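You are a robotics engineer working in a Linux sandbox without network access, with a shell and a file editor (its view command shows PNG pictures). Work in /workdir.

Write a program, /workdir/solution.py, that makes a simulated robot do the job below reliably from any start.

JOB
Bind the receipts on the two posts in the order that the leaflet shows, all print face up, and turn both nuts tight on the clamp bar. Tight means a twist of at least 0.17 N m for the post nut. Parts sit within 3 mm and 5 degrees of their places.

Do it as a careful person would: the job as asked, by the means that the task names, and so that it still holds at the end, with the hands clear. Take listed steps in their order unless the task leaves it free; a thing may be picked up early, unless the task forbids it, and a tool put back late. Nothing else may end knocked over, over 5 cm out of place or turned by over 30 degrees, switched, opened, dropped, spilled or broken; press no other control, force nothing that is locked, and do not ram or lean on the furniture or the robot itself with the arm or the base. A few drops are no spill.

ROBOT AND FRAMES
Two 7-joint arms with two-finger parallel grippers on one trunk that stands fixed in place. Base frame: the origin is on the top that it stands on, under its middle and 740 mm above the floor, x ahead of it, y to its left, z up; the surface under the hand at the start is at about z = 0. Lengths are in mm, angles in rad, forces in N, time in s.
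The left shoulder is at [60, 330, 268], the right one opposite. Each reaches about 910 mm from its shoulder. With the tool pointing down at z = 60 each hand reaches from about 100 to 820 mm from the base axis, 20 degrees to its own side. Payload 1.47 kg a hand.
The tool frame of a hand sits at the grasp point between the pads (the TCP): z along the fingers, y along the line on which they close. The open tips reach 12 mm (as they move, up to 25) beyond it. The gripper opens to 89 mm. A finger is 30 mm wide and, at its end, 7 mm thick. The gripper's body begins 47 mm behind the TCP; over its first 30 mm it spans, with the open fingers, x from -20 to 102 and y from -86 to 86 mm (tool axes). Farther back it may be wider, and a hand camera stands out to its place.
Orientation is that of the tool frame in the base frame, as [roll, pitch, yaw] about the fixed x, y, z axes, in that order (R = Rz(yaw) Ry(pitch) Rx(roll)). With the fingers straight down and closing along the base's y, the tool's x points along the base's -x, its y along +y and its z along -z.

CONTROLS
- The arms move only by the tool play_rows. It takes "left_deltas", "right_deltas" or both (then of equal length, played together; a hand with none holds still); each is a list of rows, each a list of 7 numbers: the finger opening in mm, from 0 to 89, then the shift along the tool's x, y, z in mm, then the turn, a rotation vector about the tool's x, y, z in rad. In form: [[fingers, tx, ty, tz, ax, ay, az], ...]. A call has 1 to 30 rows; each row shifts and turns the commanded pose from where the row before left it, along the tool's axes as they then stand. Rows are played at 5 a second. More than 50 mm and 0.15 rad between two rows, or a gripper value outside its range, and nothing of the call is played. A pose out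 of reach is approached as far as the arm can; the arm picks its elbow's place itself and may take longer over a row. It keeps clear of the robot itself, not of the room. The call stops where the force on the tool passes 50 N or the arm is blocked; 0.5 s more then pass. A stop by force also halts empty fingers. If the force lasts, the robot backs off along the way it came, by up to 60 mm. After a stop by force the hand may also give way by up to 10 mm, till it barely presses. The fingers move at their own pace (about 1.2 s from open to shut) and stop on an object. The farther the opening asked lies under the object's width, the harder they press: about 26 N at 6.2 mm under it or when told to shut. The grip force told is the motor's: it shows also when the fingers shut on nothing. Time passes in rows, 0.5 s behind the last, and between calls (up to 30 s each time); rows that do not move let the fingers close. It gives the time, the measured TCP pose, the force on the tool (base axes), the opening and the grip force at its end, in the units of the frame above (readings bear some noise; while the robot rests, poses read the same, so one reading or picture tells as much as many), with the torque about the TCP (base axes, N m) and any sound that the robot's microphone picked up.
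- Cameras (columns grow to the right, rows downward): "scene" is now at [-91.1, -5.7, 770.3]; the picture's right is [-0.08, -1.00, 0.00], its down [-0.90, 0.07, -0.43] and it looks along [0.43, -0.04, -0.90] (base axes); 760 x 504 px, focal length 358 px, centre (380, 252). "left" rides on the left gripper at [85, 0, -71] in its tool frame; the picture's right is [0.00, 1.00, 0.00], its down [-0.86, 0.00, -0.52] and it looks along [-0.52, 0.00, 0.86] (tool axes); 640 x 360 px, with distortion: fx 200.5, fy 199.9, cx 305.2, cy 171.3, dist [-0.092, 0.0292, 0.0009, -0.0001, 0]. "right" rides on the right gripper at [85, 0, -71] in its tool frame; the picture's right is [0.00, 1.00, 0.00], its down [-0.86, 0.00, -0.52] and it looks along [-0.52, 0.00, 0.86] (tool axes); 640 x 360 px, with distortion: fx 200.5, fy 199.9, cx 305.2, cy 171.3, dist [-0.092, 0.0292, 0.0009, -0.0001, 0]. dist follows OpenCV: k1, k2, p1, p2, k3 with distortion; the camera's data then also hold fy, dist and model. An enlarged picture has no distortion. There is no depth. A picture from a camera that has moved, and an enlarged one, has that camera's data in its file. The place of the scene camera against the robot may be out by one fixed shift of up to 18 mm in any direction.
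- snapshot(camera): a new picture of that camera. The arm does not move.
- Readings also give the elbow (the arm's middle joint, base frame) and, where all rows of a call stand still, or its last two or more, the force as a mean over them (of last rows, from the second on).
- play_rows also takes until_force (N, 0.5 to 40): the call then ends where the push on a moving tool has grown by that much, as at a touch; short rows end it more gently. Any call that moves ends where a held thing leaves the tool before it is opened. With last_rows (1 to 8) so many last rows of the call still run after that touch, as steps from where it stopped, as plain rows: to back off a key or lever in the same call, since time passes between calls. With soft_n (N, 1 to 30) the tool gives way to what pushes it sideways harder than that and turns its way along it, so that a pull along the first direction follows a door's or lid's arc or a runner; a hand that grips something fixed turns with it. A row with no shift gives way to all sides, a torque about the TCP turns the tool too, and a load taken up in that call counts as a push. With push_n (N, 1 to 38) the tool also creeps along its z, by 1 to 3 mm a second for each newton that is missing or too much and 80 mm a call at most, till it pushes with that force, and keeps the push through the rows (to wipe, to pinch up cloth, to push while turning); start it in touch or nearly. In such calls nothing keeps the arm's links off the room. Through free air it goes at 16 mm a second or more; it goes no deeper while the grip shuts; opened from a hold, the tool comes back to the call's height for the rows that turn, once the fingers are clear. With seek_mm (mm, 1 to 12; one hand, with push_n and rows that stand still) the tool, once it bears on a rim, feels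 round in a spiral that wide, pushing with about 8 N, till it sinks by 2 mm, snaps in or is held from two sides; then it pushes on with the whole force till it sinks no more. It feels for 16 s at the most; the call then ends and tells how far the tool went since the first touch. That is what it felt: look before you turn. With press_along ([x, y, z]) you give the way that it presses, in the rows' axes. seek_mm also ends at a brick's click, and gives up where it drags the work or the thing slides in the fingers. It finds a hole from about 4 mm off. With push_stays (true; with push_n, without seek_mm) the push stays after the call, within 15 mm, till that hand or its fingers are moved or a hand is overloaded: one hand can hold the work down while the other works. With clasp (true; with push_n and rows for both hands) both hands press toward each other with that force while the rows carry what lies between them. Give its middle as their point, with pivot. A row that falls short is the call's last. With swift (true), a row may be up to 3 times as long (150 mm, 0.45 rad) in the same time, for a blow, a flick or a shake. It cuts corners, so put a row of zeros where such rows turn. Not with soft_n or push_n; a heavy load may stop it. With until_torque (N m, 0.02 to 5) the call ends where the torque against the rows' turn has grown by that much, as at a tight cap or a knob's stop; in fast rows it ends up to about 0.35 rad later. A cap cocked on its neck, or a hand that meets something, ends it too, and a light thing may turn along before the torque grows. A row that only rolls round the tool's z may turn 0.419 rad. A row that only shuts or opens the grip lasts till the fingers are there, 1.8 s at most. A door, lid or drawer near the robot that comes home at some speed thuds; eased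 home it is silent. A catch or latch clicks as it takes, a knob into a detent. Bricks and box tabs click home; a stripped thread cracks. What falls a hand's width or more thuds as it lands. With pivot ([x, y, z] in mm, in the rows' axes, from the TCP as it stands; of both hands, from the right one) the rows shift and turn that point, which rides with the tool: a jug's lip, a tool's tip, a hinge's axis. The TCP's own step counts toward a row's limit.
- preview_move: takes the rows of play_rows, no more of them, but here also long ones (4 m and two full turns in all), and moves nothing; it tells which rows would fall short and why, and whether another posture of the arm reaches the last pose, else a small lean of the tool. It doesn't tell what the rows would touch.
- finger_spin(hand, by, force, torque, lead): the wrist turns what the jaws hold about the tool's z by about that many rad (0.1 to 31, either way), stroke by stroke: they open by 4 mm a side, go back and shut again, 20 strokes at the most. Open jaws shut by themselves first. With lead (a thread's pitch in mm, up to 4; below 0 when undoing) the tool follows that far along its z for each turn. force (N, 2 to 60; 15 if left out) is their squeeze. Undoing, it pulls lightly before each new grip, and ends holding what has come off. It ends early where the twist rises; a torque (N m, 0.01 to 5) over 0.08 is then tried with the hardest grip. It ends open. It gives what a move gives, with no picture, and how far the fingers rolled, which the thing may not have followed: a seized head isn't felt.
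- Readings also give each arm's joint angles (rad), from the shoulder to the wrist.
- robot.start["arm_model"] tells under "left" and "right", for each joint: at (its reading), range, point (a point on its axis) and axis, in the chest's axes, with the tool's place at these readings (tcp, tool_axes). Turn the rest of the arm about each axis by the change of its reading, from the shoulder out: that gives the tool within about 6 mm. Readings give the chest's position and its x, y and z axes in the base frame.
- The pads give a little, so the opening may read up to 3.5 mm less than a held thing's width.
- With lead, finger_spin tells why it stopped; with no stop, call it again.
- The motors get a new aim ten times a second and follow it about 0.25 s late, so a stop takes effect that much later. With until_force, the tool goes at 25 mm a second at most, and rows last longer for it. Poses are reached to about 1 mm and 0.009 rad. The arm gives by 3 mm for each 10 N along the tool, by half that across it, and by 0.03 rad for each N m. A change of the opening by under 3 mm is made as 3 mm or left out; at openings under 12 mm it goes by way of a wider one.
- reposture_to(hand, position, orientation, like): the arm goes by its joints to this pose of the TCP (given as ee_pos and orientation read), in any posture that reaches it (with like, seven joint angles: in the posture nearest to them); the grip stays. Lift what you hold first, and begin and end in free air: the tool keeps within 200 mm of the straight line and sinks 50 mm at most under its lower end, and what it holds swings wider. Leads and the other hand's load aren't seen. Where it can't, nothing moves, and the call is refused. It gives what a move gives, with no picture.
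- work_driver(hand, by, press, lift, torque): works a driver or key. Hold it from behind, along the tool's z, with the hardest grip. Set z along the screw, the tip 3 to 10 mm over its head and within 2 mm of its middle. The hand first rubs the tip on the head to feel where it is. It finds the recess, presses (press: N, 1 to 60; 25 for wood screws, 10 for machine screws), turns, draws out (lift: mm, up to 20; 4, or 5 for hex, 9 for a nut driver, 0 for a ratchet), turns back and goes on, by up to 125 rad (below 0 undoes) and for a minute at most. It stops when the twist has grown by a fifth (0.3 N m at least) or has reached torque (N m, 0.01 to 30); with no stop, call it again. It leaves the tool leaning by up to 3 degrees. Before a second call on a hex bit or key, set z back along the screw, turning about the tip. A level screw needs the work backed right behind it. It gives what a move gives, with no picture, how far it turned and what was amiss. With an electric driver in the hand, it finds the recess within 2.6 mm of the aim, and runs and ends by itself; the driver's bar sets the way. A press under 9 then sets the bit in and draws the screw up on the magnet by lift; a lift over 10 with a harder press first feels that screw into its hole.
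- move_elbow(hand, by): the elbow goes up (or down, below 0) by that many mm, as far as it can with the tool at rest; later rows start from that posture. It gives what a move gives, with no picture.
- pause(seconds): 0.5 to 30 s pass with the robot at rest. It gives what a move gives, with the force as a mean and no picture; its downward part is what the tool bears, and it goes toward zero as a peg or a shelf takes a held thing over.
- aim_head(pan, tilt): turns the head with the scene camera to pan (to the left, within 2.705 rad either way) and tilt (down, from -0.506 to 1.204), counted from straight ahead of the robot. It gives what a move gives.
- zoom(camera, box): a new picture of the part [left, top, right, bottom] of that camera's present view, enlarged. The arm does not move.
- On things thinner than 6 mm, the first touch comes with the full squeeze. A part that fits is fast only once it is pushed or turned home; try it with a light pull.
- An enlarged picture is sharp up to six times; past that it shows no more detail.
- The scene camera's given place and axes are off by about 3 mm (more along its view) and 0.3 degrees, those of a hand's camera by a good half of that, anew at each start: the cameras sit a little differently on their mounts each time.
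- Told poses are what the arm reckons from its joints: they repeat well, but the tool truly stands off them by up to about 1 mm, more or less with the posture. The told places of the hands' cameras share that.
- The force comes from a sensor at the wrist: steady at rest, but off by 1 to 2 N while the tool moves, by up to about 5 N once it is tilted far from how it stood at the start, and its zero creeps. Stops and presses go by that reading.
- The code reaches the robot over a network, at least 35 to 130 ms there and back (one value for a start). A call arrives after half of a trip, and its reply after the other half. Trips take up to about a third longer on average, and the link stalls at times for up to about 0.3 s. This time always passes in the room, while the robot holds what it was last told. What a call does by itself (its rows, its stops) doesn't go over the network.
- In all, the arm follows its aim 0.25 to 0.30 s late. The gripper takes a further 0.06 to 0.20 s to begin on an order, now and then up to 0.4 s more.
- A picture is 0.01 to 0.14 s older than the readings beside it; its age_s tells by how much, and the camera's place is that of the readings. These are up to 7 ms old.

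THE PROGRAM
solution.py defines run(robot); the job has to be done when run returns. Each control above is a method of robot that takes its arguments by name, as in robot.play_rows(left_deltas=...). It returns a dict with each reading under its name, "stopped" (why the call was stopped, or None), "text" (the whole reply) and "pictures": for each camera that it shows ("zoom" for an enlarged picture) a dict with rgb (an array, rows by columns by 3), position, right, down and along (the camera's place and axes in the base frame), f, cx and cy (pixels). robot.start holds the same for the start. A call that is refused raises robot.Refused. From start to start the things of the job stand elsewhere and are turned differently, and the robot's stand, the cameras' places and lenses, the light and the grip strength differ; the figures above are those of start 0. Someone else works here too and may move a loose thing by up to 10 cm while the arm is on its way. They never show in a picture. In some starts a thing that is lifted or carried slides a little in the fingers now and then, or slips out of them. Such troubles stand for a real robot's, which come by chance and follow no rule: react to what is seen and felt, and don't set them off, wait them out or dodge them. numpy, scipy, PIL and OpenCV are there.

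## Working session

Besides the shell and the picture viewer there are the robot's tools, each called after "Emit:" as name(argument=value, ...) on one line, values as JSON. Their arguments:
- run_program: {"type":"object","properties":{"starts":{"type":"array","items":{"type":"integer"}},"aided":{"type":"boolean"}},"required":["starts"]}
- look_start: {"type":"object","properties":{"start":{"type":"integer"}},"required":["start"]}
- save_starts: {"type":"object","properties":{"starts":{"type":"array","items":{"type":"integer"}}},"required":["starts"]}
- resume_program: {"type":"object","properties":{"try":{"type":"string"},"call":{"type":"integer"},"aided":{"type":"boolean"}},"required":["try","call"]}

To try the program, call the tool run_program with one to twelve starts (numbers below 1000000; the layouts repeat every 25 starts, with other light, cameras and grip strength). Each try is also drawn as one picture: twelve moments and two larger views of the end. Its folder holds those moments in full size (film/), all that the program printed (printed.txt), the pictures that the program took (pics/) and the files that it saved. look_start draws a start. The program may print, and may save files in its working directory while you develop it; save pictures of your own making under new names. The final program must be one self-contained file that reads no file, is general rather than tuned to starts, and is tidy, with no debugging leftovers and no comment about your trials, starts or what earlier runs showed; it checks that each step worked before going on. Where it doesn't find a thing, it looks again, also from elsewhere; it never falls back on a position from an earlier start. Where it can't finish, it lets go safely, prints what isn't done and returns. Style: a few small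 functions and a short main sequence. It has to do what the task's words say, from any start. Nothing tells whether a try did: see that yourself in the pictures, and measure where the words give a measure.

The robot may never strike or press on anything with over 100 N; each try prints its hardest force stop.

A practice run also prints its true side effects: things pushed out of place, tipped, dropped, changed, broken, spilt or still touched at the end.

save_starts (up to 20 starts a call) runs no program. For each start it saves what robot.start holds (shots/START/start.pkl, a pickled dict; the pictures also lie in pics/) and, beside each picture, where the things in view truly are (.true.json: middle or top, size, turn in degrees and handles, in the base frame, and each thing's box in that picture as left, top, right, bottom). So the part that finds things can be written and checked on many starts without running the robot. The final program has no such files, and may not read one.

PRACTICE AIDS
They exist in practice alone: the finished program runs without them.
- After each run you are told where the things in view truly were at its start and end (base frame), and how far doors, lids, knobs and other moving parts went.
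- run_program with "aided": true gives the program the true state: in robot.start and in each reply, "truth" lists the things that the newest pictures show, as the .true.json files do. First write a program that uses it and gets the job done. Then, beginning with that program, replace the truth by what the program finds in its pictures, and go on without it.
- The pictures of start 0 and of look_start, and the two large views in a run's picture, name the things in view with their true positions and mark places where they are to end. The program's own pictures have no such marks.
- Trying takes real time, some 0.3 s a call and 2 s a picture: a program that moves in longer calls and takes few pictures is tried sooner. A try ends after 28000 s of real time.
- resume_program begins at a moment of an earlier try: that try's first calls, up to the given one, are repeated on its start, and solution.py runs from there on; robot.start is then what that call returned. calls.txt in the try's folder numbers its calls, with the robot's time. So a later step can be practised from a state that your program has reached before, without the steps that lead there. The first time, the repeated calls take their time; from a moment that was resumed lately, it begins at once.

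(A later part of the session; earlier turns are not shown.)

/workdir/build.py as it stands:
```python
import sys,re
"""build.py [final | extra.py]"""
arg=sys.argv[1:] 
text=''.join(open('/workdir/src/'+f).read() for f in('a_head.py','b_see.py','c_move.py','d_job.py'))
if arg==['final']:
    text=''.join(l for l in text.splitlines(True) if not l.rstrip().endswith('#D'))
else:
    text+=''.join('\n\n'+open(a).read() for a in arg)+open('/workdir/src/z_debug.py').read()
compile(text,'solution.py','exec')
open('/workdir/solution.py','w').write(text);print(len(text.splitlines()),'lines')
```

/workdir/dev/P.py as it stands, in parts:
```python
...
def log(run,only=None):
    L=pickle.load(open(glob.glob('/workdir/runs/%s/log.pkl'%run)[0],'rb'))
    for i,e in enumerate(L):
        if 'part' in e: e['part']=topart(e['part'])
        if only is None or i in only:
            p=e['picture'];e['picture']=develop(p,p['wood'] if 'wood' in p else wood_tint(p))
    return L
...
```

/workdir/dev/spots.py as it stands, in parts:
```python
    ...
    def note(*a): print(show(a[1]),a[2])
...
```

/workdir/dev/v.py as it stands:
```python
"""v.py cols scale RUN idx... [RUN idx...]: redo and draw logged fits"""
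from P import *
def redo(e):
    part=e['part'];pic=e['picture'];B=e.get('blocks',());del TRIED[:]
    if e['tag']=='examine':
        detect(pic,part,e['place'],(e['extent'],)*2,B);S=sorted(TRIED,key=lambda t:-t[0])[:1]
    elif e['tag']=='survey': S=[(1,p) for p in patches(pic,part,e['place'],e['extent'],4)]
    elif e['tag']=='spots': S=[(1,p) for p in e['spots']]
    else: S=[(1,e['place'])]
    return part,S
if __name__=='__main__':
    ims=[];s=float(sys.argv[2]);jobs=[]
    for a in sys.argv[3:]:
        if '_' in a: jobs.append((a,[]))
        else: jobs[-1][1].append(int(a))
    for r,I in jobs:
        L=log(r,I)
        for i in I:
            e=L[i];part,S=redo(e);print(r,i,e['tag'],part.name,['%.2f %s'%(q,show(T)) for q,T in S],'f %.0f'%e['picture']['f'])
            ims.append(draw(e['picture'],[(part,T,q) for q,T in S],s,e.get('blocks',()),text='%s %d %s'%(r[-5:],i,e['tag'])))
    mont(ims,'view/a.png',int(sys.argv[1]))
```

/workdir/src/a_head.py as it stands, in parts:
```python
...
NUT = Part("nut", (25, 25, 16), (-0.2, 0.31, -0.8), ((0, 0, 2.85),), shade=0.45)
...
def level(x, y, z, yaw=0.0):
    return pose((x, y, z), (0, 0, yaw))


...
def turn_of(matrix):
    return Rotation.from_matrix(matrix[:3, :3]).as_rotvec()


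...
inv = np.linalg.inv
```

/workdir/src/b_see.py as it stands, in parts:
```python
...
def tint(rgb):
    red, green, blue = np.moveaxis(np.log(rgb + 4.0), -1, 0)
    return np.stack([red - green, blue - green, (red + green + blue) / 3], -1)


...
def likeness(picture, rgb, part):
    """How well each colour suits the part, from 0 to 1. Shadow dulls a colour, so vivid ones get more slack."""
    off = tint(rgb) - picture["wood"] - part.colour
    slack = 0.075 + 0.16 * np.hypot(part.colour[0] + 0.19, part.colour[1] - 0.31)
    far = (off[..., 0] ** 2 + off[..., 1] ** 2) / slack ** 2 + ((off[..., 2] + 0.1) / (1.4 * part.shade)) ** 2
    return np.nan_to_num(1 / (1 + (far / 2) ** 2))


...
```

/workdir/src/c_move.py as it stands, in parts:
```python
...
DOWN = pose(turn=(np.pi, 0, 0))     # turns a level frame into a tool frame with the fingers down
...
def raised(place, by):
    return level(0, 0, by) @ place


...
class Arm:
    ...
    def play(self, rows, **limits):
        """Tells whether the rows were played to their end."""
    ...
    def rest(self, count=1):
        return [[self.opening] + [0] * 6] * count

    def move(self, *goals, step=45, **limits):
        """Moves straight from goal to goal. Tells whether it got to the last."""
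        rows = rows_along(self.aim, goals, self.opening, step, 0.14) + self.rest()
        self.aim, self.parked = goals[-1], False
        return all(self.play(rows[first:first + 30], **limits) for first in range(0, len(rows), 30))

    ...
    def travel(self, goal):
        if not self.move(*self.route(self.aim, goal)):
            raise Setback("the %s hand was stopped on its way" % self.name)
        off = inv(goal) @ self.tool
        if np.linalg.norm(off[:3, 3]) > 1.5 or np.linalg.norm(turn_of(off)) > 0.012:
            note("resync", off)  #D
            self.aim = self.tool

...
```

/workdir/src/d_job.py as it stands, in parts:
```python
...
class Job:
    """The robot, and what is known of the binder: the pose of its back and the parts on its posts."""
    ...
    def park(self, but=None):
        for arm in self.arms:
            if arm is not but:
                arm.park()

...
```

```bash
cd /workdir && for s in 0 2 4; do echo == $s; grep -E "take|above|lower|in hand" runs/024_start$s/printed.txt | awk '/take nut/{exit} 1' | uniq | awk '/take/{printf "\n%s %s", $4,$5; next} /above/{sub(/.*off by/,""); printf " |A%s",$0; next} /lower/{printf " L%s",$NF; next} /in hand/{sub(/.*in hand /,"");printf " H%s",$0; next}' | grep H; done
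```

```text
== 0
white wad H0.97 [-0.3 -0.1 0.0 y-0.1 t0.1] 7 H0.98 [0.1 0.2 0.2 y-0.1 t0.2] 10 |A [-0.4  -0.3  -0.62] L59.88 L-0.92
red divider H0.88 [-0.4 0.0 0.4 y0.0 t1.1] 17 H0.94 [-0.2 0.0 -0.3 y-0.1 t0.3] 20 |A [ 0.15 -0.04  0.17] L65.27 L3.17
yellow wad H1.00 [0.2 0.3 0.1 y-0.0 t0.6] 28 H0.98 [0.1 -0.0 -0.1 y0.1 t0.9] 31 |A [ 0.45  0.03 -0.45] L45.85 L-1.25
green divider H0.97 [1.2 0.1 -0.3 y-0.2 t0.1] 38 H0.91 [-0.0 -0.3 0.0 y-0.0 t0.5] 41 |A [-1.02  1.01  0.05] L34.25 L3.75
pink wad H0.99 [0.6 -0.2 -1.1 y-0.1 t0.1] 48 H1.00 [0.1 0.1 0.0 y0.1 t0.1] 51 |A [ 0.77 -0.16  0.15] L51.35 L-0.15
orange divider H0.94 [0.0 0.1 0.6 y-0.2 t0.2] 58 H0.97 [0.3 -0.3 0.6 y-0.1 t0.5] 61 H0.81 [-0.1 0.1 -0.2 y-0.0 t0.1] 64 |A [-0.19 -0.03  0.98] L38.38 L18.08 H0.84 [0.1 -0.2 1.0 y-0.0 t1.9] 65 H0.88 [0.3 0.2 -0.1 y-0.1 t0.4] 68 |A [-0.31  0.24  0.27] L5.97
blue wad H1.00 [0.3 -0.0 1.6 y-0.1 t0.1] 75 H0.97 [-0.0 0.1 -0.0 y-0.0 t0.1] 78 |A [ 0.04 -0.35 -1.56] L18.64 L-1.36
purple divider H0.91 [0.1 0.0 -0.3 y-0.2 t0.5] 99 H0.94 [0.0 -0.1 -0.2 y0.0 t0.3] 102 |A [-0.03  0.02 -0.16] L6.04
cover [447.8 H0.70 [-0.1 0.0 0.6 y0.0 t0.7] 109 H0.64 [-0.2 -0.0 -0.1 y-0.0 t0.2] 112 |A [-0.61 -0.06 -0.26] L0.74
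clamp bar H0.78 [0.5 0.2 0.9 y0.1 t0.6] 119 H0.78 [-0.6 0.0 0.6 y0.0 t0.3] 122 |A [-0.1   0.26 -0.04] L0.26
== 2
white wad H0.99 [0.3 -0.1 -2.0 y-0.5 t0.6] 19 H0.99 [-0.0 -0.1 -0.0 y0.0 t0.2] 22 |A [-0.71  0.27 -0.31] L61.29 L6.19
red divider H0.78 [1.4 -0.1 -0.7 y0.2 t1.4] 29 H0.84 [-0.2 -0.2 -0.3 y-0.1 t0.9] 32 |A [0.78 0.92 0.88] L66.18 L3.38
yellow wad H0.90 [-0.6 -0.1 0.5 y-0.1 t0.3] 39 H0.92 [0.2 0.2 -0.1 y0.0 t0.4] 42 |A [-0.23  0.49  0.37] L-0.43
green divider H0.78 [1.1 -0.2 -0.2 y0.1 t0.6] 49 H0.90 [-0.1 -0.1 0.2 y0.1 t0.5] 52 |A [-0.39  0.27  0.  ] L52.80 L3.80
pink wad H0.97 [-1.6 0.3 0.6 y-0.3 t0.7] 59 H0.98 [0.0 -0.0 -0.0 y-0.1 t0.1] 62 |A [0.47 0.55 1.09] L32.39 L-1.51
orange divider H0.97 [0.0 0.4 0.5 y0.2 t0.5] 70 H0.97 [0.0 -0.1 -0.1 y-0.0 t0.1] 73 |A [ 0.52 -0.55 -0.29] L5.91
== 4
white wad H1.00 [-0.1 -0.0 -0.1 y-0.2 t0.2] 7 H1.00 [-0.1 0.1 0.1 y0.1 t0.2] 10 |A [ 0.3  -0.01 -0.58] L0.22
red divider H0.78 [0.3 -0.3 -0.5 y0.1 t1.4] 17 H0.92 [-0.0 0.0 -0.1 y-0.1 t0.2] 20 |A [-0.27  0.35  0.21] L6.81
yellow wad H0.91 [0.6 0.1 0.1 y-0.0 t0.4] 27 H0.94 [-0.0 0.1 0.0 y-0.1 t0.1] 30 |A [-0.4  -0.08 -0.84] L0.26
green divider H0.92 [-1.0 0.2 -1.1 y0.0 t1.0] 37 H0.93 [0.1 0.1 -0.2 y0.0 t0.2] 40 |A [ 0.08 -0.7   0.3 ] L34.00 L2.40
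pink wad H0.97 [1.2 0.3 -0.0 y-0.1 t0.6] 47 H0.99 [-0.0 -0.1 0.0 y0.0 t0.4] 50 |A [0.57 0.33 0.28] L32.78 L-0.82
orange divider H0.97 [1.1 -0.2 -1.0 y0.2 t1.3] 57 H1.00 [-0.0 -0.1 0.0 y0.0 t0.4] 60 |A [0.78 0.16 0.52] L38.12 L1.42
blue wad H0.98 [-1.2 0.1 -4.9 y0.0 t0.4] 69 H0.96 [0.0 0.2 0.1 y0.1 t0.1] 72 |A [ 0.35 -0.43 -0.38] L0.42
purple divider H0.84 [-0.5 0.0 -0.3 y0.1 t0.5] 79 H1.00 [0.2 -0.1 -0.2 y0.0 t0.2] 82 |A [-0.09 -0.55 -0.23] L6.67
cover [424.0 H0.59 [-1.2 0.1 -0.7 y0.3 t0.3] 98 H0.48 [-0.1 -0.1 0.1 y-0.0 t0.3] 101 |A [ 0.25 -0.73 -0.19] L23.41 L-0.29
clamp bar H0.88 [-0.7 -0.1 -0.2 y-0.1 t0.7] 118 H0.81 [-0.4 -0.0 -0.4 y-0.1 t0.6] 121 |A [-0.05  0.08 -0.3 ] L-0.50
```

```bash
cd /workdir && cat > dev/x4.py <<'E'
def run(robot):
    job = Job(robot)
    def err(arm, tag, goal):
        off = inv(goal) @ arm.tool
        note(tag, arm.tool[:3, 3] - goal[:3, 3], np.degrees(turn_of(off)))
    for arm, (x, y, yaw) in ((job.arms[0], (305, -70, 1.57)), (job.arms[1], (305, -70, -1.57)), (job.arms[0], (300, -100, -1.57))):
        job.park(but=arm)
        goal = level(x, y, 200, yaw) @ DOWN
        arm.travel(goal); err(arm, "travel", goal)
        for i in range(2):
            arm.play(arm.rest(2)); err(arm, "rest", goal)
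        for i in range(4):
            arm.aim = arm.tool
            arm.move(goal); err(arm, "correct", goal)
        for i in range(4):
            goal = raised(goal, -8)
            arm.move(goal, step=4, until_force=4); err(arm, "down8", goal)
        for i in range(6):
            goal = raised(goal, -2)
            arm.move(goal, step=4, until_force=4); err(arm, "down2", goal)
        for i in range(4):
            goal = raised(goal, 6)
            arm.aim = arm.tool
            arm.move(goal, step=4, until_force=4); err(arm, "up6 corrected", goal)
        for i in range(3):
            goal = level(0.5, 0, 0) @ goal
            arm.move(goal); err(arm, "x+.5", goal)
E
python build.py dev/x4.py
```

```text
1131 lines
```

Emit:
run_program(starts=[0])

```text
start 0: the program ran to its end; ended at 106 s after 80 calls; force stops 0; side effects: none; picture: runs/025_start0/film.png
truly, at the start (base frame, mm): binder back middle [305.0, -68.0, 44.0], turned 91.0 degrees; receipt wad middle [306.0, 291.0, 6.0], turned -82.0 degrees; tab divider middle [309.0, -259.0, 13.0], turned -88.0 degrees; receipt wad middle [133.0, 201.0, 6.0], turned -93.0 degrees; tab divider middle [479.0, -254.0, 13.0], turned -88.0 degrees; receipt wad middle [443.0, 196.0, 6.0], turned -85.0 degrees; tab divider middle [224.0, -261.0, 13.0], turned -88.0 degrees; receipt wad middle [140.0, -77.0, 6.0], turned -158.0 degrees; tab divider middle [394.0, -256.0, 13.0], turned -88.0 degrees; binder cover middle [449.0, -15.0, 11.0], turned -107.0 degrees; clamp bar middle [377.0, 24.0, 5.0], turned -91.0 degrees; post nut middle [40.0, -223.0, 8.0], turned 110.0 degrees; post nut middle [308.0, 115.0, 8.0], turned 137.0 degrees; divider rest middle [352.0, -250.0,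 6.0], turned -88.0 degrees; leaflet middle [632.0, -50.0, 133.0], turned -92.0 degrees; cover rest middle [475.0, -40.0, 6.0], turned -90.0 degrees
truly, at the end (base frame, mm): binder back middle [305.0, -68.0, 44.0], turned 91.0 degrees; receipt wad middle [306.0, 291.0, 6.0], turned -82.0 degrees; tab divider middle [309.0, -259.0, 13.0], turned -88.0 degrees; receipt wad middle [133.0, 201.0, 6.0], turned -93.0 degrees; tab divider middle [479.0, -254.0, 13.0], turned -88.0 degrees; receipt wad middle [443.0, 196.0, 6.0], turned -85.0 degrees; tab divider middle [224.0, -261.0, 13.0], turned -88.0 degrees; receipt wad middle [140.0, -77.0, 6.0], turned -158.0 degrees; tab divider middle [394.0, -256.0, 13.0], turned -88.0 degrees; binder cover middle [449.0, -15.0, 11.0], turned -107.0 degrees; clamp bar middle [377.0, 24.0, 5.0], turned -91.0 degrees; post nut middle [40.0, -223.0, 8.0], turned 110.0 degrees; post nut middle [308.0, 115.0, 8.0], turned 137.0 degrees; divider rest middle [352.0, -250.0, 6.0], turned -88.0 degrees; cover rest middle [475.0, -40.0, 6.0], turned -90.0 degrees; ribbon cassette middle [230.0, 480.0, 16.0], turned -90.0 degrees
7] [-0.09  0.   -0.06]
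  48 #33 rest [ 0.2  0.1 -0.7] [-0.09  0.   -0.06]
  49 #34 correct [0.4 0.1 0.3] [-0.09  0.   -0.06]
  50 #35 correct [0.3 0.1 0.2] [-0.09  0.   -0.06]
  51 #36 correct [-0.9 -0.5  0.1] [0.38 0.12 0.46]
  52 #37 correct [0.2 0.4 0.1] [-0.09  0.   -0.17]
  54 #38 down8 [ 0.4  0.4 -0.5] [-0.09  0.   -0.06]
  55 #39 down8 [ 0.   0.4 -0.2] [-0.09  0.   -0.17]
  56 #40 down8 [-0.3  0.5 -0.4] [-0.09  0.   -0.17]
  58 #41 down8 [ 0.1  0.1 -1.1] [-0.09  0.   -0.17]
  59 #42 down2 [ 0.1  0.1 -0.2] [-0.09  0.   -0.17]
  60 #43 down2 [ 0.1 -0.2 -0.2] [-0.09  0.   -0.17]
  61 #44 down2 [ 0.1  0.  -0.2] [-0.09  0.   -0.17]
  62 #45 down2 [ 0.   0.1 -0.5] [-0.09  0.   -0.17]
  63 #46 down2 [ 0.1  0.2 -0.8] [-0.09  0.   -0.06]
  64 #47 down2 [ 0.2  0.2 -0.7] [-0.09  0.   -0.17]
  65 #48 up6 corrected [ 0.  -0.1 -0.2] [-0.09  0.   -0.17]
  66 #49 up6 corrected [0.  0.3 0.1] [-0.09  0.   -0.17]
  68 #50 up6 corrected [-0.2  0.1 -0.1] [0.43 0.12 0.34]
  69 #51 up6 corrected [ 0.2 -0.7  0.2] [-0.32  0.   -0.06]
  70 #52 x+.5 [-0.5 -0.6  0.1] [-0.32 -0.11 -0.06]
  71 #53 x+.5 [ 0.3 -0.7  0.1] [-0.38 -0.11 -0.06]
  72 #54 x+.5 [-0.4 -0.7  0. ] [-0.32 -0.11 -0.06]
  80 #57 travel [-0.7  0.3  0.3] [-0.09 -0.11 -0.06]
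  81 #58 rest [-0.6 -0.1  0.4] [-0.09 -0.17 -0.17]
  82 #59 rest [-0.6  0.   0.4] [-0.09 -0.17 -0.17]
  83 #60 correct [ 0.6 -0.2  0.3] [-0.21  0.34  0.34]
  84 #61 correct [ 0.3  0.2 -0.4] [ 0.38 -0.12 -0.17]
  85 #62 correct [-0.1 -0.1  0.3] [-0.09 -0.23 -0.17]
  86 #63 correct [0.1 0.  0.2] [-0.09  0.29  0.34]
  88 #64 down8 [ 0.   0.1 -0.3] [-0.21  0.29  0.34]
  89 #65 down8 [-0.3  0.2 -0.5] [-0.21  0.29  0.34]
  91 #66 down8 [ 0.2  0.4 -0.3] [-0.21  0.29  0.34]
  92 #67 down8 [-0.1 -0.3 -0.7] [-0.21  0.29  0.34]
  93 #68 down2 [ 0.1 -0.2 -0.4] [-0.21  0.29  0.34]
  94 #69 down2 [ 0.2 -0.2 -0.6] [-0.21  0.29  0.34]
  95 #70 down2 [ 0.  -0.2 -1. ] [-0.21  0.29  0.34]
  96 #71 down2 [-0.2 -0.1 -0.7] [-0.21  0.29  0.34]
  97 #72 down2 [ 0.  -0.2 -1. ] [-0.21  0.29  0.34]
  98 #73 down2 [-0.2 -0.2 -0.9] [-0.21  0.29  0.34]
  99 #74 up6 corrected [-0.2  0.3  0.3] [ 0.32 -0.12 -0.17]
 101 #75 up6 corrected [ 0.   0.1 -0.1] [-0.21 -0.23 -0.06]
 102 #76 up6 corrected [0.6 0.5 0.3] [ 0.32  0.4  -0.06]
 103 #77 up6 corrected [-0.9 -0.5 -0.5] [-0.21 -0.23 -0.06]
 104 #78 x+.5 [-0.4 -0.9 -0.6] [-0.21 -0.23 -0.06]
 105 #79 x+.5 [-0.9 -1.  -0.6] [-0.21 -0.23 -0.06]
 106 #80 x+.5 [-0.1 -0.8 -0.4] [-0.21 -0.23 -0.06]
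end: robot time 106, calls 80, cpu 0
```

```bash
cd /workdir && cat runs/025_start0/printed.txt | cut -c1-100
```

```text
  11 #5 travel [-0.3 -0.8 -0.9] [-0.02 -0.06 -0.06]
  12 #6 rest [-0.2 -0.8 -0.7] [-0.02 -0.06 -0.06]
  13 #7 rest [-0.2 -0.8 -0.7] [-0.02 -0.06 -0.06]
  14 #8 correct [-0.1  0.3  0. ] [-0.02 -0.06 -0.11]
  15 #9 correct [-0.1  0.3  0. ] [-0.02 -0.06 -0.11]
  16 #10 correct [-0.1  0.3  0. ] [-0.02 -0.06 -0.06]
  17 #11 correct [-0.1 -1.   0. ] [-0.09  0.4   0.46]
  18 #12 down8 [ 0.5 -0.9  0. ] [-0.09  0.4   0.46]
  20 #13 down8 [ 0.4 -0.7  0.2] [-0.09  0.4   0.46]
  21 #14 down8 [ 0.2 -0.9 -0.4] [-0.09  0.4   0.46]
  23 #15 down8 [ 0.2 -0.7 -0.4] [-0.09  0.4   0.46]
  24 #16 down2 [ 0.3 -0.9 -0.2] [-0.09  0.4   0.46]
  25 #17 down2 [ 0.1 -0.9 -0.5] [-0.09  0.4   0.46]
  26 #18 down2 [ 0.1 -1.1 -0.4] [-0.09  0.4   0.46]
  27 #19 down2 [ 0.1 -0.8 -0.5] [-0.09  0.4   0.46]
  28 #20 down2 [ 0.4 -0.7 -0.8] [-0.09  0.4   0.46]
  29 #21 down2 [ 0.2 -0.5 -0.6] [-0.09  0.4   0.34]
  30 #22 up6 corrected [ 0.2 -0.2  0.7] [ 0.03 -0.11 -0.11]
  31 #23 up6 corrected [0.2 0.3 0.2] [ 0.03 -0.11 -0.11]
  32 #24 up6 corrected [ 0.   0.2 -0.1] [ 0.03 -0.11 -0.11]
  34 #25 up6 corrected [-0.2 -0.1 -0.4] [-0.09  0.4   0.34]
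  35 #26 x+.5 [-0.7 -0.1 -0.6] [0.03 0.29 0.34]
  36 #27 x+.5 [-0.1 -0.2 -0.9] [0.03 0.29 0.34]
  37 #28 x+.5 [-0.7 -0.2 -0.9] [0.03 0.29 0.34]
  46 #31 travel [ 0.1 -0.1 -0.8] [-0.09  0.   -0.06]
  47 #32 rest [ 0.1  0.1 -0.7] [-0.09  0.   -0.06]
  48 #33 rest [ 0.2  0.1 -0.7] [-0.09  0.   -0.06]
  49 #34 correct [0.4 0.1 0.3] [-0.09  0.   -0.06]
  50 #35 correct [0.3 0.1 0.2] [-0.09  0.   -0.06]
  51 #36 correct [-0.9 -0.5  0.1] [0.38 0.12 0.46]
  52 #37 correct [0.2 0.4 0.1] [-0.09  0.   -0.17]
  54 #38 down8 [ 0.4  0.4 -0.5] [-0.09  0.   -0.06]
  55 #39 down8 [ 0.   0.4 -0.2] [-0.09  0.   -0.17]
  56 #40 down8 [-0.3  0.5 -0.4] [-0.09  0.   -0.17]
  58 #41 down8 [ 0.1  0.1 -1.1] [-0.09  0.   -0.17]
  59 #42 down2 [ 0.1  0.1 -0.2] [-0.09  0.   -0.17]
  60 #43 down2 [ 0.1 -0.2 -0.2] [-0.09  0.   -0.17]
  61 #44 down2 [ 0.1  0.  -0.2] [-0.09  0.   -0.17]
  62 #45 down2 [ 0.   0.1 -0.5] [-0.09  0.   -0.17]
  63 #46 down2 [ 0.1  0.2 -0.8] [-0.09  0.   -0.06]
  64 #47 down2 [ 0.2  0.2 -0.7] [-0.09  0.   -0.17]
  65 #48 up6 corrected [ 0.  -0.1 -0.2] [-0.09  0.   -0.17]
  66 #49 up6 corrected [0.  0.3 0.1] [-0.09  0.   -0.17]
  68 #50 up6 corrected [-0.2  0.1 -0.1] [0.43 0.12 0.34]
  69 #51 up6 corrected [ 0.2 -0.7  0.2] [-0.32  0.   -0.06]
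  70 #52 x+.5 [-0.5 -0.6  0.1] [-0.32 -0.11 -0.06]
  71 #53 x+.5 [ 0.3 -0.7  0.1] [-0.38 -0.11 -0.06]
  72 #54 x+.5 [-0.4 -0.7  0. ] [-0.32 -0.11 -0.06]
  80 #57 travel [-0.7  0.3  0.3] [-0.09 -0.11 -0.06]
  81 #58 rest [-0.6 -0.1  0.4] [-0.09 -0.17 -0.17]
  82 #59 rest [-0.6  0.   0.4] [-0.09 -0.17 -0.17]
  83 #60 correct [ 0.6 -0.2  0.3] [-0.21  0.34  0.34]
  84 #61 correct [ 0.3  0.2 -0.4] [ 0.38 -0.12 -0.17]
  85 #62 correct [-0.1 -0.1  0.3] [-0.09 -0.23 -0.17]
  86 #63 correct [0.1 0.  0.2] [-0.09  0.29  0.34]
  88 #64 down8 [ 0.   0.1 -0.3] [-0.21  0.29  0.34]
  89 #65 down8 [-0.3  0.2 -0.5] [-0.21  0.29  0.34]
  91 #66 down8 [ 0.2  0.4 -0.3] [-0.21  0.29  0.34]
  92 #67 down8 [-0.1 -0.3 -0.7] [-0.21  0.29  0.34]
  93 #68 down2 [ 0.1 -0.2 -0.4] [-0.21  0.29  0.34]
  94 #69 down2 [ 0.2 -0.2 -0.6] [-0.21  0.29  0.34]
  95 #70 down2 [ 0.  -0.2 -1. ] [-0.21  0.29  0.34]
  96 #71 down2 [-0.2 -0.1 -0.7] [-0.21  0.29  0.34]
  97 #72 down2 [ 0.  -0.2 -1. ] [-0.21  0.29  0.34]
  98 #73 down2 [-0.2 -0.2 -0.9] [-0.21  0.29  0.34]
  99 #74 up6 corrected [-0.2  0.3  0.3] [ 0.32 -0.12 -0.17]
 101 #75 up6 corrected [ 0.   0.1 -0.1] [-0.21 -0.23 -0.06]
 102 #76 up6 corrected [0.6 0.5 0.3] [ 0.32  0.4  -0.06]
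 103 #77 up6 corrected [-0.9 -0.5 -0.5] [-0.21 -0.23 -0.06]
 104 #78 x+.5 [-0.4 -0.9 -0.6] [-0.21 -0.23 -0.06]
 105 #79 x+.5 [-0.9 -1.  -0.6] [-0.21 -0.23 -0.06]
 106 #80 x+.5 [-0.1 -0.8 -0.4] [-0.21 -0.23 -0.06]
end: robot time 106, calls 80, cpu 0
```

```bash
cd /workdir && grep -E " posts 0\.[0-6]" runs/024_start*/printed.txt | awk '{print $1,$(NF-6),$NF}' | tr '\n' ';' | cut -c1-1200; echo; grep -E " posts 0\.(50|56|62|68)" runs/024_start0/printed.txt runs/024_start4/printed.txt | head -8
```

```text
runs/024_start0/printed.txt: 0.07 60;runs/024_start0/printed.txt: 0.56 63;runs/024_start0/printed.txt: 0.50 81;runs/024_start4/printed.txt: 0.68 53;runs/024_start4/printed.txt: 0.62 59;runs/024_start4/printed.txt: 0.10 104;runs/024_start4/printed.txt: 0.51 149;runs/024_start4/printed.txt: 0.47 153;runs/024_start4/printed.txt: 0.35 156;runs/024_start4/printed.txt: 0.33 159;runs/024_start4/printed.txt: 0.50 163;runs/024_start4/printed.txt: 0.44 167;runs/024_start4/printed.txt: 0.48 178;runs/024_start4/printed.txt: 0.50 181;runs/024_start4/printed.txt: 0.44 182;runs/024_start4/printed.txt: 0.48 185;runs/024_start4/printed.txt: 0.34 188;runs/024_start4/printed.txt: 0.50 192;runs/024_start4/printed.txt: 0.42 195;runs/024_start4/printed.txt: 0.50 206;runs/024_start4/printed.txt: 0.45 210;runs/024_start4/printed.txt: 0.50 213;runs/024_start4/printed.txt: 0.32 216;runs/024_start4/printed.txt: 0.07 220;runs/024_start4/printed.txt: 0.50 223;runs/024_start4/printed.txt: 0.50 234;runs/024_start4/printed.txt: 0.47 238;runs/024_start4/printed.txt: 0.44 241;runs/024_start4/printed.txt: 0.34 244;runs/024_start4/printed.txt:1004 0.50 248;runs/024_start4/printed.txt:1030 0.47 252;runs/024_start4/pri

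runs/024_start0/printed.txt: 287 #205 posts 0.56 [299.5 -73.1 9.5 y89.2 t0.0] 63
runs/024_start0/printed.txt: 371 #257 posts 0.50 [299.6 -75.2 8.9 y91.5 t0.0] 81
runs/024_start4/printed.txt: 214 #155 posts 0.68 [308.5 -62.1 9.1 y-93.6 t0.0] 53
runs/024_start4/printed.txt: 239 #183 posts 0.62 [308.6 -62.7 9.2 y-93.4 t0.0] 59
runs/024_start4/printed.txt: 773 #623 posts 0.50 [308.3 -64.0 8.9 y-93.5 t0.1] 163
runs/024_start4/printed.txt: 838 #684 posts 0.50 [310.8 -63.1 8.7 y-93.2 t0.0] 181
runs/024_start4/printed.txt: 851 #717 posts 0.50 [308.4 -64.2 8.7 y-93.4 t0.0] 192
runs/024_start4/printed.txt: 890 #761 posts 0.50 [309.1 -64.2 9.3 y-93.4 t0.0] 206
```

```bash
cd /workdir && python dev/v.py 3 0.95 024_start0 63 81 10 024_start4 53 59 163 135 120 42
```

```text
024_start0 63 binder binder back ['1.00 [299.5 -73.1 9.5 y89.2 t0.0]'] f 345
024_start0 81 binder binder back ['1.00 [299.6 -75.2 8.9 y91.5 t0.0]'] f 342
024_start0 10 held white wad ['1.00 [305.2 -74.2 108.9 y90.8 t0.4]'] f 298
024_start4 53 binder binder back ['1.00 [308.5 -62.1 9.1 y-93.6 t0.0]'] f 345
024_start4 59 binder binder back ['1.00 [308.6 -62.7 9.2 y-93.4 t0.0]'] f 372
024_start4 163 binder binder back ['1.00 [308.3 -64.0 8.9 y-93.5 t0.1]'] f 532
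024_start4 135 binder binder back ['1.00 [308.9 -64.0 9.4 y-93.2 t0.0]'] f 378
024_start4 120 binder binder back ['1.00 [308.4 -62.6 8.8 y-93.6 t0.0]'] f 333
024_start4 42 examine green divider ['0.96 [308.5 -56.3 37.4 y-93.8 t0.0]'] f 333
```

View /workdir/view/a.png

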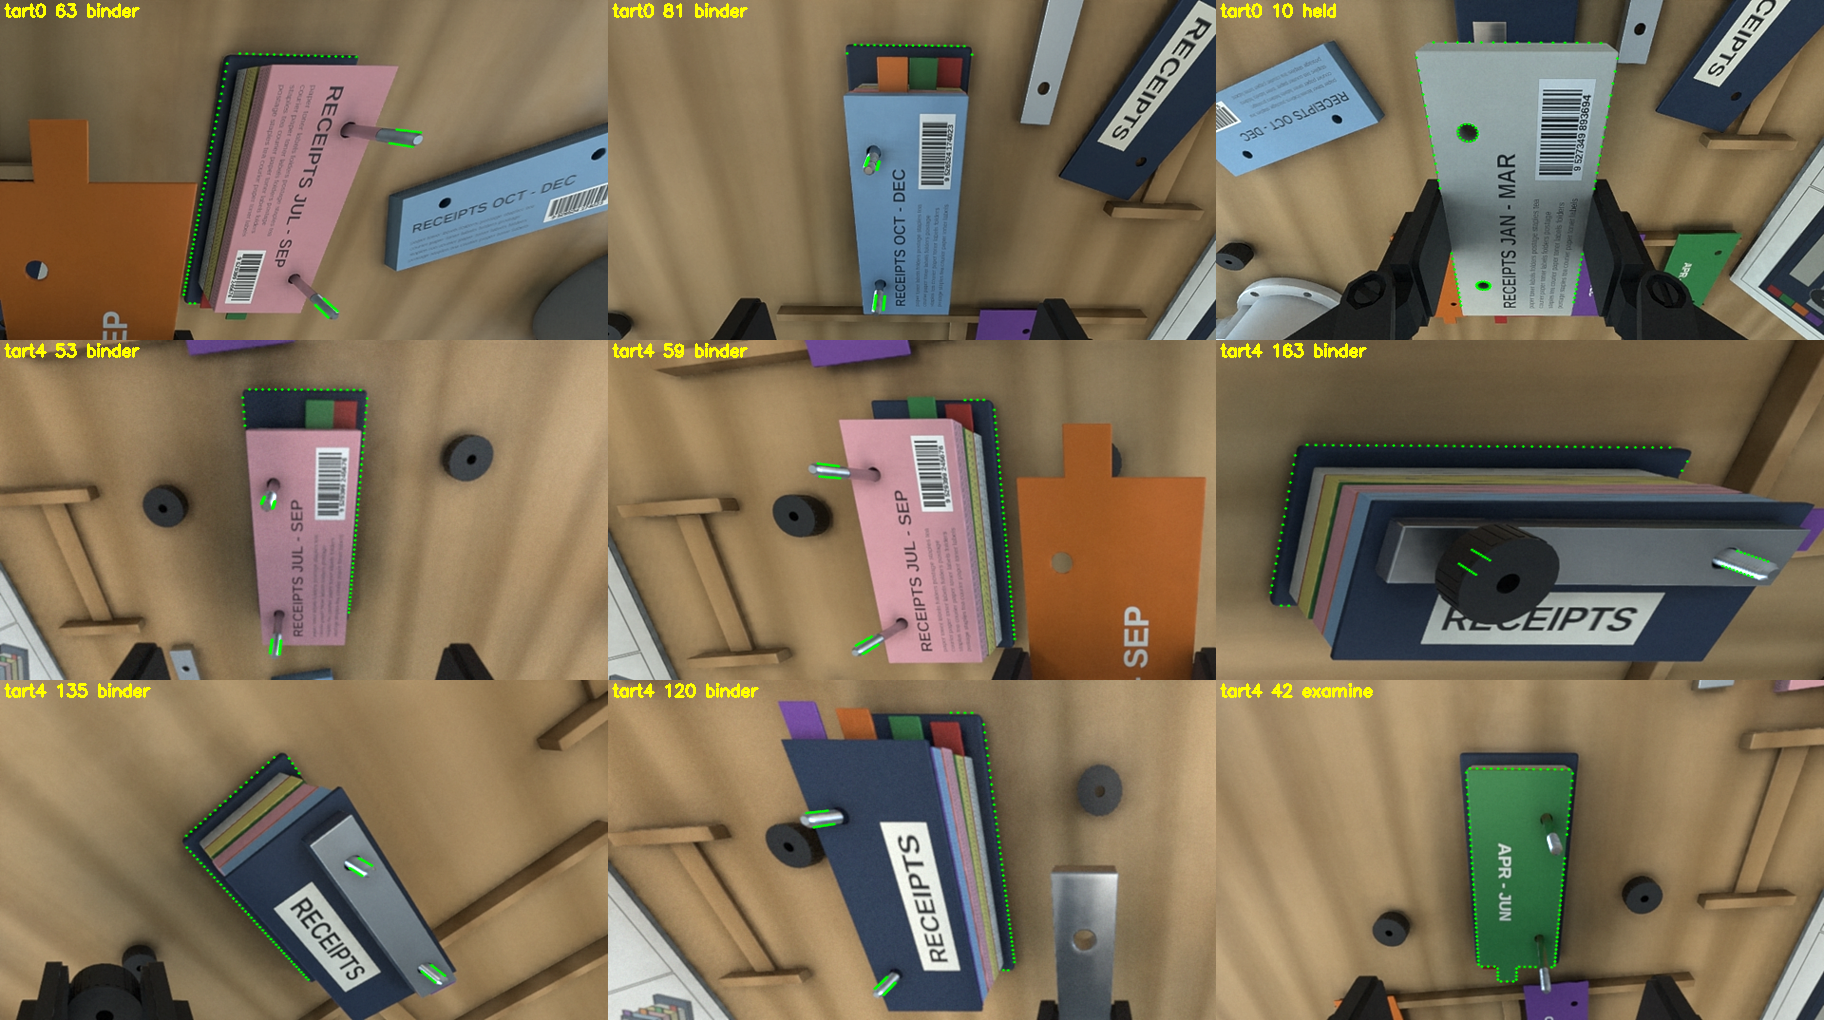

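```bash
cd /workdir && grep -v -E "joint 7|  turn " runs/024_start4/printed.txt | awk '/does not get tight/{f=1} f' | head -24 | cut -c1-170; grep -E "Setback" runs/024_start4/printed.txt; sed -n '/survey yellow wad/,/lower/p' runs/024_start0/printed.txt | head -14 | cut -c1-170
```

```text
Setback: the nut does not get tight
 707 #544 survey cover 137
 707 #545 examine cover ['0.89 [312.1 -54.0 65.2 y-93.4 t0.0]', '0.86 [311.9 -53.8 65.5 y-93.8 t0.9]'] 138
 712 #548 examine cover ['0.94 [310.1 -57.1 67.6 y-93.8 t1.0]', '0.87 [309.6 -58.2 65.7 y-93.4 t0.0]'] 139
 712 #549 examine nut ['0.30 [305.5 -26.4 84.1 y-93.3 t0.0]', '0.24 [307.4 -22.0 91.0 y-93.3 t0.0]'] 140
 718 #552 survey nut 141
 718 #553 examine nut ['0.93 [198.3 -22.8 17.4 y-0.1 t0.0]', '0.90 [198.8 -22.8 16.0 y-0.3 t0.0]'] 142
 718 #554 examine nut ['0.01 [378.9 -15.1 16.0 y-0.0 t0.0]', '0.01 [379.0 -15.2 15.8 y-0.0 t0.0]'] 143
 718 #555 examine nut ['0.33 [12.3 43.6 17.1 y-0.1 t0.0]', '0.27 [12.4 43.7 16.0 y-0.0 t0.0]'] 144
 718 #556 examine nut ['0.39 [20.2 -35.2 16.0 y0.1 t0.0]', '0.39 [20.5 -35.3 14.1 y0.1 t0.0]'] 145
 718 #558 choose right [0.79 0.   0.  ]
 723 #560 examine nut ['0.92 [197.4 -26.2 17.0 y-0.3 t0.0]', '0.87 [197.1 -26.5 16.0 y-0.7 t0.0]'] 146
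 730 #563 take nut [197.1 -26.4 30.2 y44.3 t0.0] short 0.19 width 23.90
 735 #573 in hand 0.84 [0.6 0.0 0.7 y-0.0 t0.1] 147
 735 #574 examine cover ['0.91 [309.8 -58.1 66.6 y-93.3 t0.1]', '0.91 [309.8 -57.7 66.9 y-93.2 t0.6]'] 148
 735 #575 posts 0.51 [309.1 -64.3 9.3 y-93.4 t0.0] 149
 738 #577 in hand 0.68 [0.1 0.0 0.3 y-0.0 t0.1] 150
 739 #578 above, off by [0.5  0.57 3.81]
 740 #579   ! right [327.1 -19.1 125.2 y41.5 t0.0] w 23.20 F [-0.8, -0.4, -0.2] stopped in row 2 (right hand): the force on the tool changed by as much as was asked; the 
 740 #579 lower: left 20.71
 757 #580   ! right [325.7 -17.6 125.0 y40.5 t0.0] w 23.20 F [-1.0, -2.0, 5.5]  ['the right tool went since the first touch: [-1.5, 1.5, -0.1]']
 757 #580 lower: left 20.51
 760 #588 resync [2.0 -0.1 3.1 y-1.0 t0.1]
 760 #589 in hand 0.81 [0.2 0.0 1.1 y-0.1 t0.2] 151
Setback: the cover could not be gripped
Setback: the cover does not lie in its seat
Setback: the nut does not get tight
Setback: the nut does not go onto the posts
Setback: the nut does not go onto the posts
Setback: the nut does not go onto the posts
Setback: the nut does not go onto the posts
Setback: the nut does not go onto the posts
 106 #71 survey yellow wad 24
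 106 #72 examine yellow wad ['0.98 [148.6 194.0 -4.8 y-92.8 t0.3]', '0.97 [148.5 194.0 -4.6 y-92.9 t0.0]'] 25
 106 #77 choose left [ 0 20  0]
 110 #79 examine yellow wad ['0.98 [132.9 199.8 12.4 y-92.9 t0.1]', '0.61 [133.0 202.3 12.9 y87.1 t0.0]'] 26
 116 #81   ! left [131.7 179.1 57.7 y-92.8 t0.3] w 64.80 F [-0.1, 0.0, -0.2]  ["left hand out of reach, approached as far as the arm can: row 2 (row 2: the arm would meet
 116 #81 take yellow wad [131.9 179.9 24.4 y-92.9 t0.1] short 33.29 width 64.80
 124 #96 choose left [3.14 0.   0.25]
 128 #98 examine yellow wad ['1.00 [132.8 200.0 12.3 y-93.0 t0.1]', '1.00 [132.8 199.9 12.4 y-93.0 t0.3]'] 27
 137 #101 take yellow wad [132.5 194.5 27.4 y87.0 t14.2] short 0.17 width 54.80
 146 #107 in hand 1.00 [0.2 0.3 0.1 y-0.0 t0.6] 28
 146 #108 examine red divider ['0.93 [304.8 -74.8 22.3 y90.4 t0.0]', '0.93 [304.7 -74.8 22.6 y90.3 t0.3]'] 29
 146 #109 posts 0.75 [304.2 -69.3 10.4 y90.6 t0.1] 30
 148 #111 in hand 0.98 [0.1 -0.0 -0.1 y0.1 t0.9] 31
 149 #112 above, off by [ 0.45  0.03 -0.45]
```

```bash
cd /workdir && sed -n '/survey cover/,/survey clamp/p' runs/024_start4/printed.txt | head -60 | sed -E 's/stopped in row ([0-9]+) \([a-z ]+\): /r\1 /' | cut -c1-150 | grep -v resync; python dev/v.py 3 0.95 024_start4 140 024_start0 137 132 
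```

```text
 356 #273 survey cover 86
 356 #274 examine cover ['0.75 [407.2 184.6 6.8 y29.8 t0.0]', '0.64 [407.5 185.1 6.8 y29.7 t10.4]'] 87
 356 #276 choose left [3.14 0.   0.  ]
 361 #278 examine cover ['0.75 [404.9 181.3 7.4 y29.8 t10.3]', '0.40 [405.3 180.7 4.3 y29.8 t0.0]'] 88
 370 #281 take cover [403.3 184.2 25.7 y-150.2 t10.3] short 5.80 width 44.50
 374 #285 choose left [0 0 0]
 380 #287 examine cover ['0.91 [405.0 180.6 6.9 y30.1 t10.7]', '0.88 [405.1 180.6 6.7 y30.0 t10.4]'] 89
 391 #290 take cover [403.4 183.5 25.0 y30.0 t10.4] short 4.91 width 52.40
 395 #294 choose left [  0 -20   0]
 397 #296 examine cover ['0.74 [406.1 180.9 7.2 y29.6 t10.4]', '0.74 [406.1 181.0 7.3 y29.6 t10.8]'] 90
 408 #299 take cover [387.0 174.0 25.5 y29.6 t10.4] short 4.22 width 51.30
 417 #305 choose right [3.14 0.   0.  ]
 423 #307 examine cover ['0.66 [408.5 180.5 8.6 y29.5 t10.4]', '0.66 [408.5 180.5 8.8 y29.5 t10.6]'] 91
 430 #310 take cover [406.8 183.4 27.0 y-150.5 t10.4] short 3.34 width 50.20
 442 #316 choose left [ 3.14 20.    0.  ]
 446 #318 examine cover ['0.75 [410.1 178.9 7.3 y29.3 t10.4]', '0.75 [410.0 178.9 7.6 y29.3 t10.6]'] 92
 452 #320   ! left [390.5 172.2 25.8 y-150.6 t10.4] w 67.30 F [-0.1, -0.3, 0.9] r3 the force on the tool changed by as much as was asked; the c []
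 455 #321 take cover [391.0 172.0 25.6 y-150.7 t10.4] short 6.26 width 49.00
Setback: the cover could not be gripped
 465 #327 survey purple divider 93
 465 #328 examine purple divider ['1.00 [309.9 -53.4 63.4 y-93.2 t0.0]', '1.00 [309.7 -53.4 63.7 y-93.1 t0.6]'] 94
 465 #329 survey cover 95
 465 #330 examine cover ['0.97 [409.0 192.0 0.8 y29.3 t0.2]', '0.94 [407.9 191.6 2.3 y29.2 t0.6]'] 96
 465 #332 choose left [  3.14 -20.     0.  ]
 472 #334 examine cover ['1.00 [406.6 188.9 2.0 y29.2 t0.0]', '0.97 [406.6 188.9 2.2 y29.2 t0.1]'] 97
 479 #337 take cover [424.0 198.6 20.6 y-150.8 t0.0] short 1.01 width 57.40
 490 #344 in hand 0.59 [-1.2 0.1 -0.7 y0.3 t0.3] 98
 490 #345 examine purple divider ['0.99 [308.6 -57.1 63.0 y-93.4 t0.1]', '0.99 [308.5 -57.1 63.0 y-93.4 t0.1]'] 99
 490 #346 posts 0.73 [309.8 -63.1 8.7 y-93.2 t0.0] 100
 492 #348 in hand 0.48 [-0.1 -0.1 0.1 y-0.0 t0.3] 101
 494 #349 above, off by [ 0.25 -0.73 -0.19]
 495 #350   ! left [308.7 -79.2 108.4 y86.5 t0.1] w 57.40 F [-0.9, 0.2, 0.1] r3 the force on the tool changed by as much as was asked; the c []
 495 #350 lower: left 23.41
 499 #351   ! left [308.2 -78.2 84.7 y86.2 t0.5] w 57.40 F [-0.5, 0.0, 0.8] r3 it sank and bears again, or is held from two sides; the comm ['the left
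 499 #351 lower: left -0.29
 503 #355 examine cover ['0.85 [309.6 -55.3 65.9 y-93.7 t1.7]', '0.81 [309.6 -55.4 64.8 y-93.6 t0.0]'] 102
 503 #356 examine cover ['0.83 [309.6 -55.4 65.9 y-93.7 t1.7]', '0.81 [309.6 -55.4 64.9 y-93.6 t0.0]'] 103
 503 #357 posts 0.10 [307.7 -61.1 9.1 y-93.0 t0.0] 104
Setback: the cover does not lie in its seat
 511 #361 survey purple divider 105
 514 #363 survey purple divider 106
 516 #365 survey purple divider 107
 524 #369 survey purple divider 108
 526 #371 survey purple divider 109
 530 #374 survey cover 110
 530 #375 examine cover ['0.98 [312.5 -53.8 64.3 y-93.5 t0.1]', '0.90 [310.7 -53.3 67.4 y-94.2 t1.7]'] 111
 534 #378 examine cover ['1.00 [310.0 -57.9 66.0 y-93.4 t0.0]', '1.00 [310.0 -57.9 66.1 y-93.4 t0.3]'] 112
 534 #379 examine cover ['1.00 [309.0 -57.7 66.4 y-93.5 t0.0]', '1.00 [309.0 -57.7 66.4 y-93.5 t0.2]'] 113
 534 #380 posts 1.00 [307.8 -63.4 9.5 y-93.4 t0.0] 114
 534 #380 on posts cover [0.3 0.8 -0.1 y-0.1 t0.0]
 540 #383 survey clamp bar 115
 707 #544 survey cover 137
 707 #545 examine cover ['0.89 [312.1 -54.0 65.2 y-93.4 t0.0]', '0.86 [311.9 -53.8 65.5 y-93.8 t0.9]'] 138
 712 #548 examine cover ['0.94 [310.1 -57.1 67.6 y-93.8 t1.0]', '0.87 [309.6 -58.2 65.7 y-93.4 t0.0]'] 139
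 712 #549 examine nut ['0.30 [305.5 -26.4 84.1 y-93.3 t0.0]', '0.24 [307.4 -22.0 91.0 y-93.3 t0.0]'] 140
 718 #552 survey nut 141
 718 #553 examine nut ['0.93 [198.3 -22.8 17.4 y-0.1 t0.0]', '0.90 [198.8 -22.8 16.0 y-0.3 t0.0]'] 142
 718 #554 examine nut ['0.01 [378.9 -15.1 16.0 y-0.0 t0.0]', '0.01 [379.0 -15.2 15.8 y-0.0 t0.0]'] 143
024_start4 140 examine nut ['0.30 [305.5 -26.4 84.1 y-93.3 t0.0]'] f 665
024_start0 137 examine nut ['0.94 [283.5 -125.5 91.7 y85.6 t0.0]'] f 641
024_start0 132 held nut ['1.00 [334.7 -27.8 133.9 y0.9 t0.2]'] f 910
```

View /workdir/view/a.png

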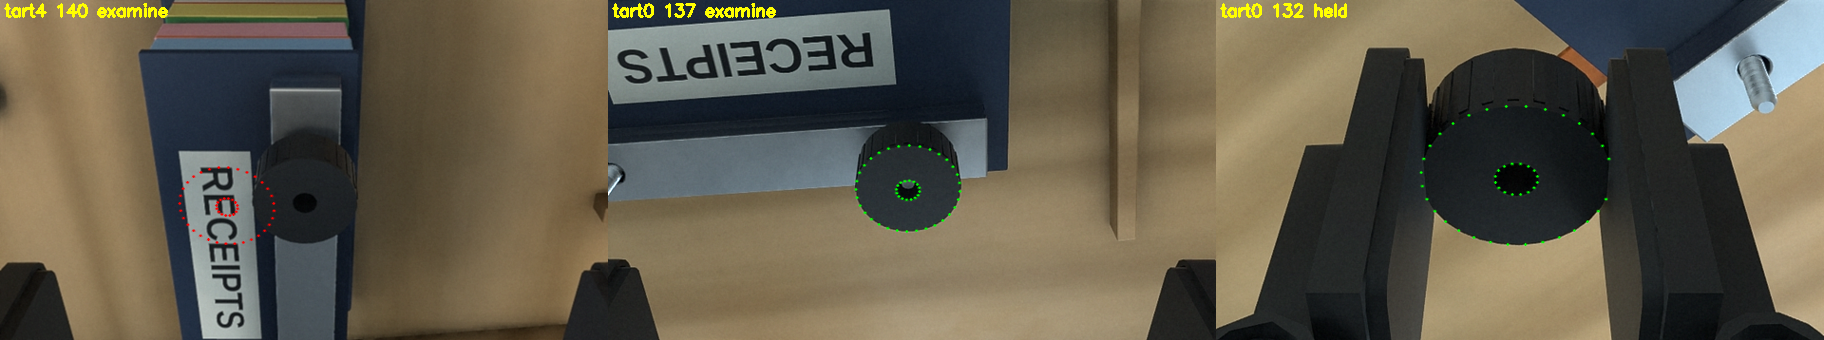

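```bash
cd /workdir && python dev/v.py 3 0.95 024_start4 102 104 114 88 98 101; cd dev; python - <<'E'
from P import *
L=log('024_start4',[140,130,146,132]);
for i,c in((140,(321,205)),(130,(310,200))):
    p=L[i]['picture'];rgb=p['smooth'][c[1]+15:c[1]+25,c[0]-20:c[0]+20].reshape(-1,3);print(i,rgb.mean(0),(tint(rgb)-p['wood']).mean(0),likeness(p,rgb,NUT).mean(),p['wood'])
E
```

```text
024_start4 102 examine cover ['0.85 [309.6 -55.3 65.9 y-93.7 t1.7]'] f 290
024_start4 104 binder binder back ['1.00 [307.7 -61.1 9.1 y-93.0 t0.0]'] f 354
024_start4 114 binder binder back ['1.00 [307.8 -63.4 9.5 y-93.4 t0.0]'] f 380
024_start4 88 examine cover ['0.75 [404.9 181.3 7.4 y29.8 t10.3]'] f 370
024_start4 98 held cover ['1.00 [202.1 -75.5 130.7 y-93.1 t0.3]'] f 243
024_start4 101 held cover ['1.00 [310.3 -56.7 98.3 y-93.2 t0.4]'] f 241
140 [19.24 21.79 23.8 ] [-0.27  0.39 -1.41] 0.4221316970544579 [ 0.16 -0.31  4.61]
130 [27.75 31.66 34.38] [-0.28  0.38 -1.05] 0.4886853764345404 [ 0.16 -0.31  4.61]
```

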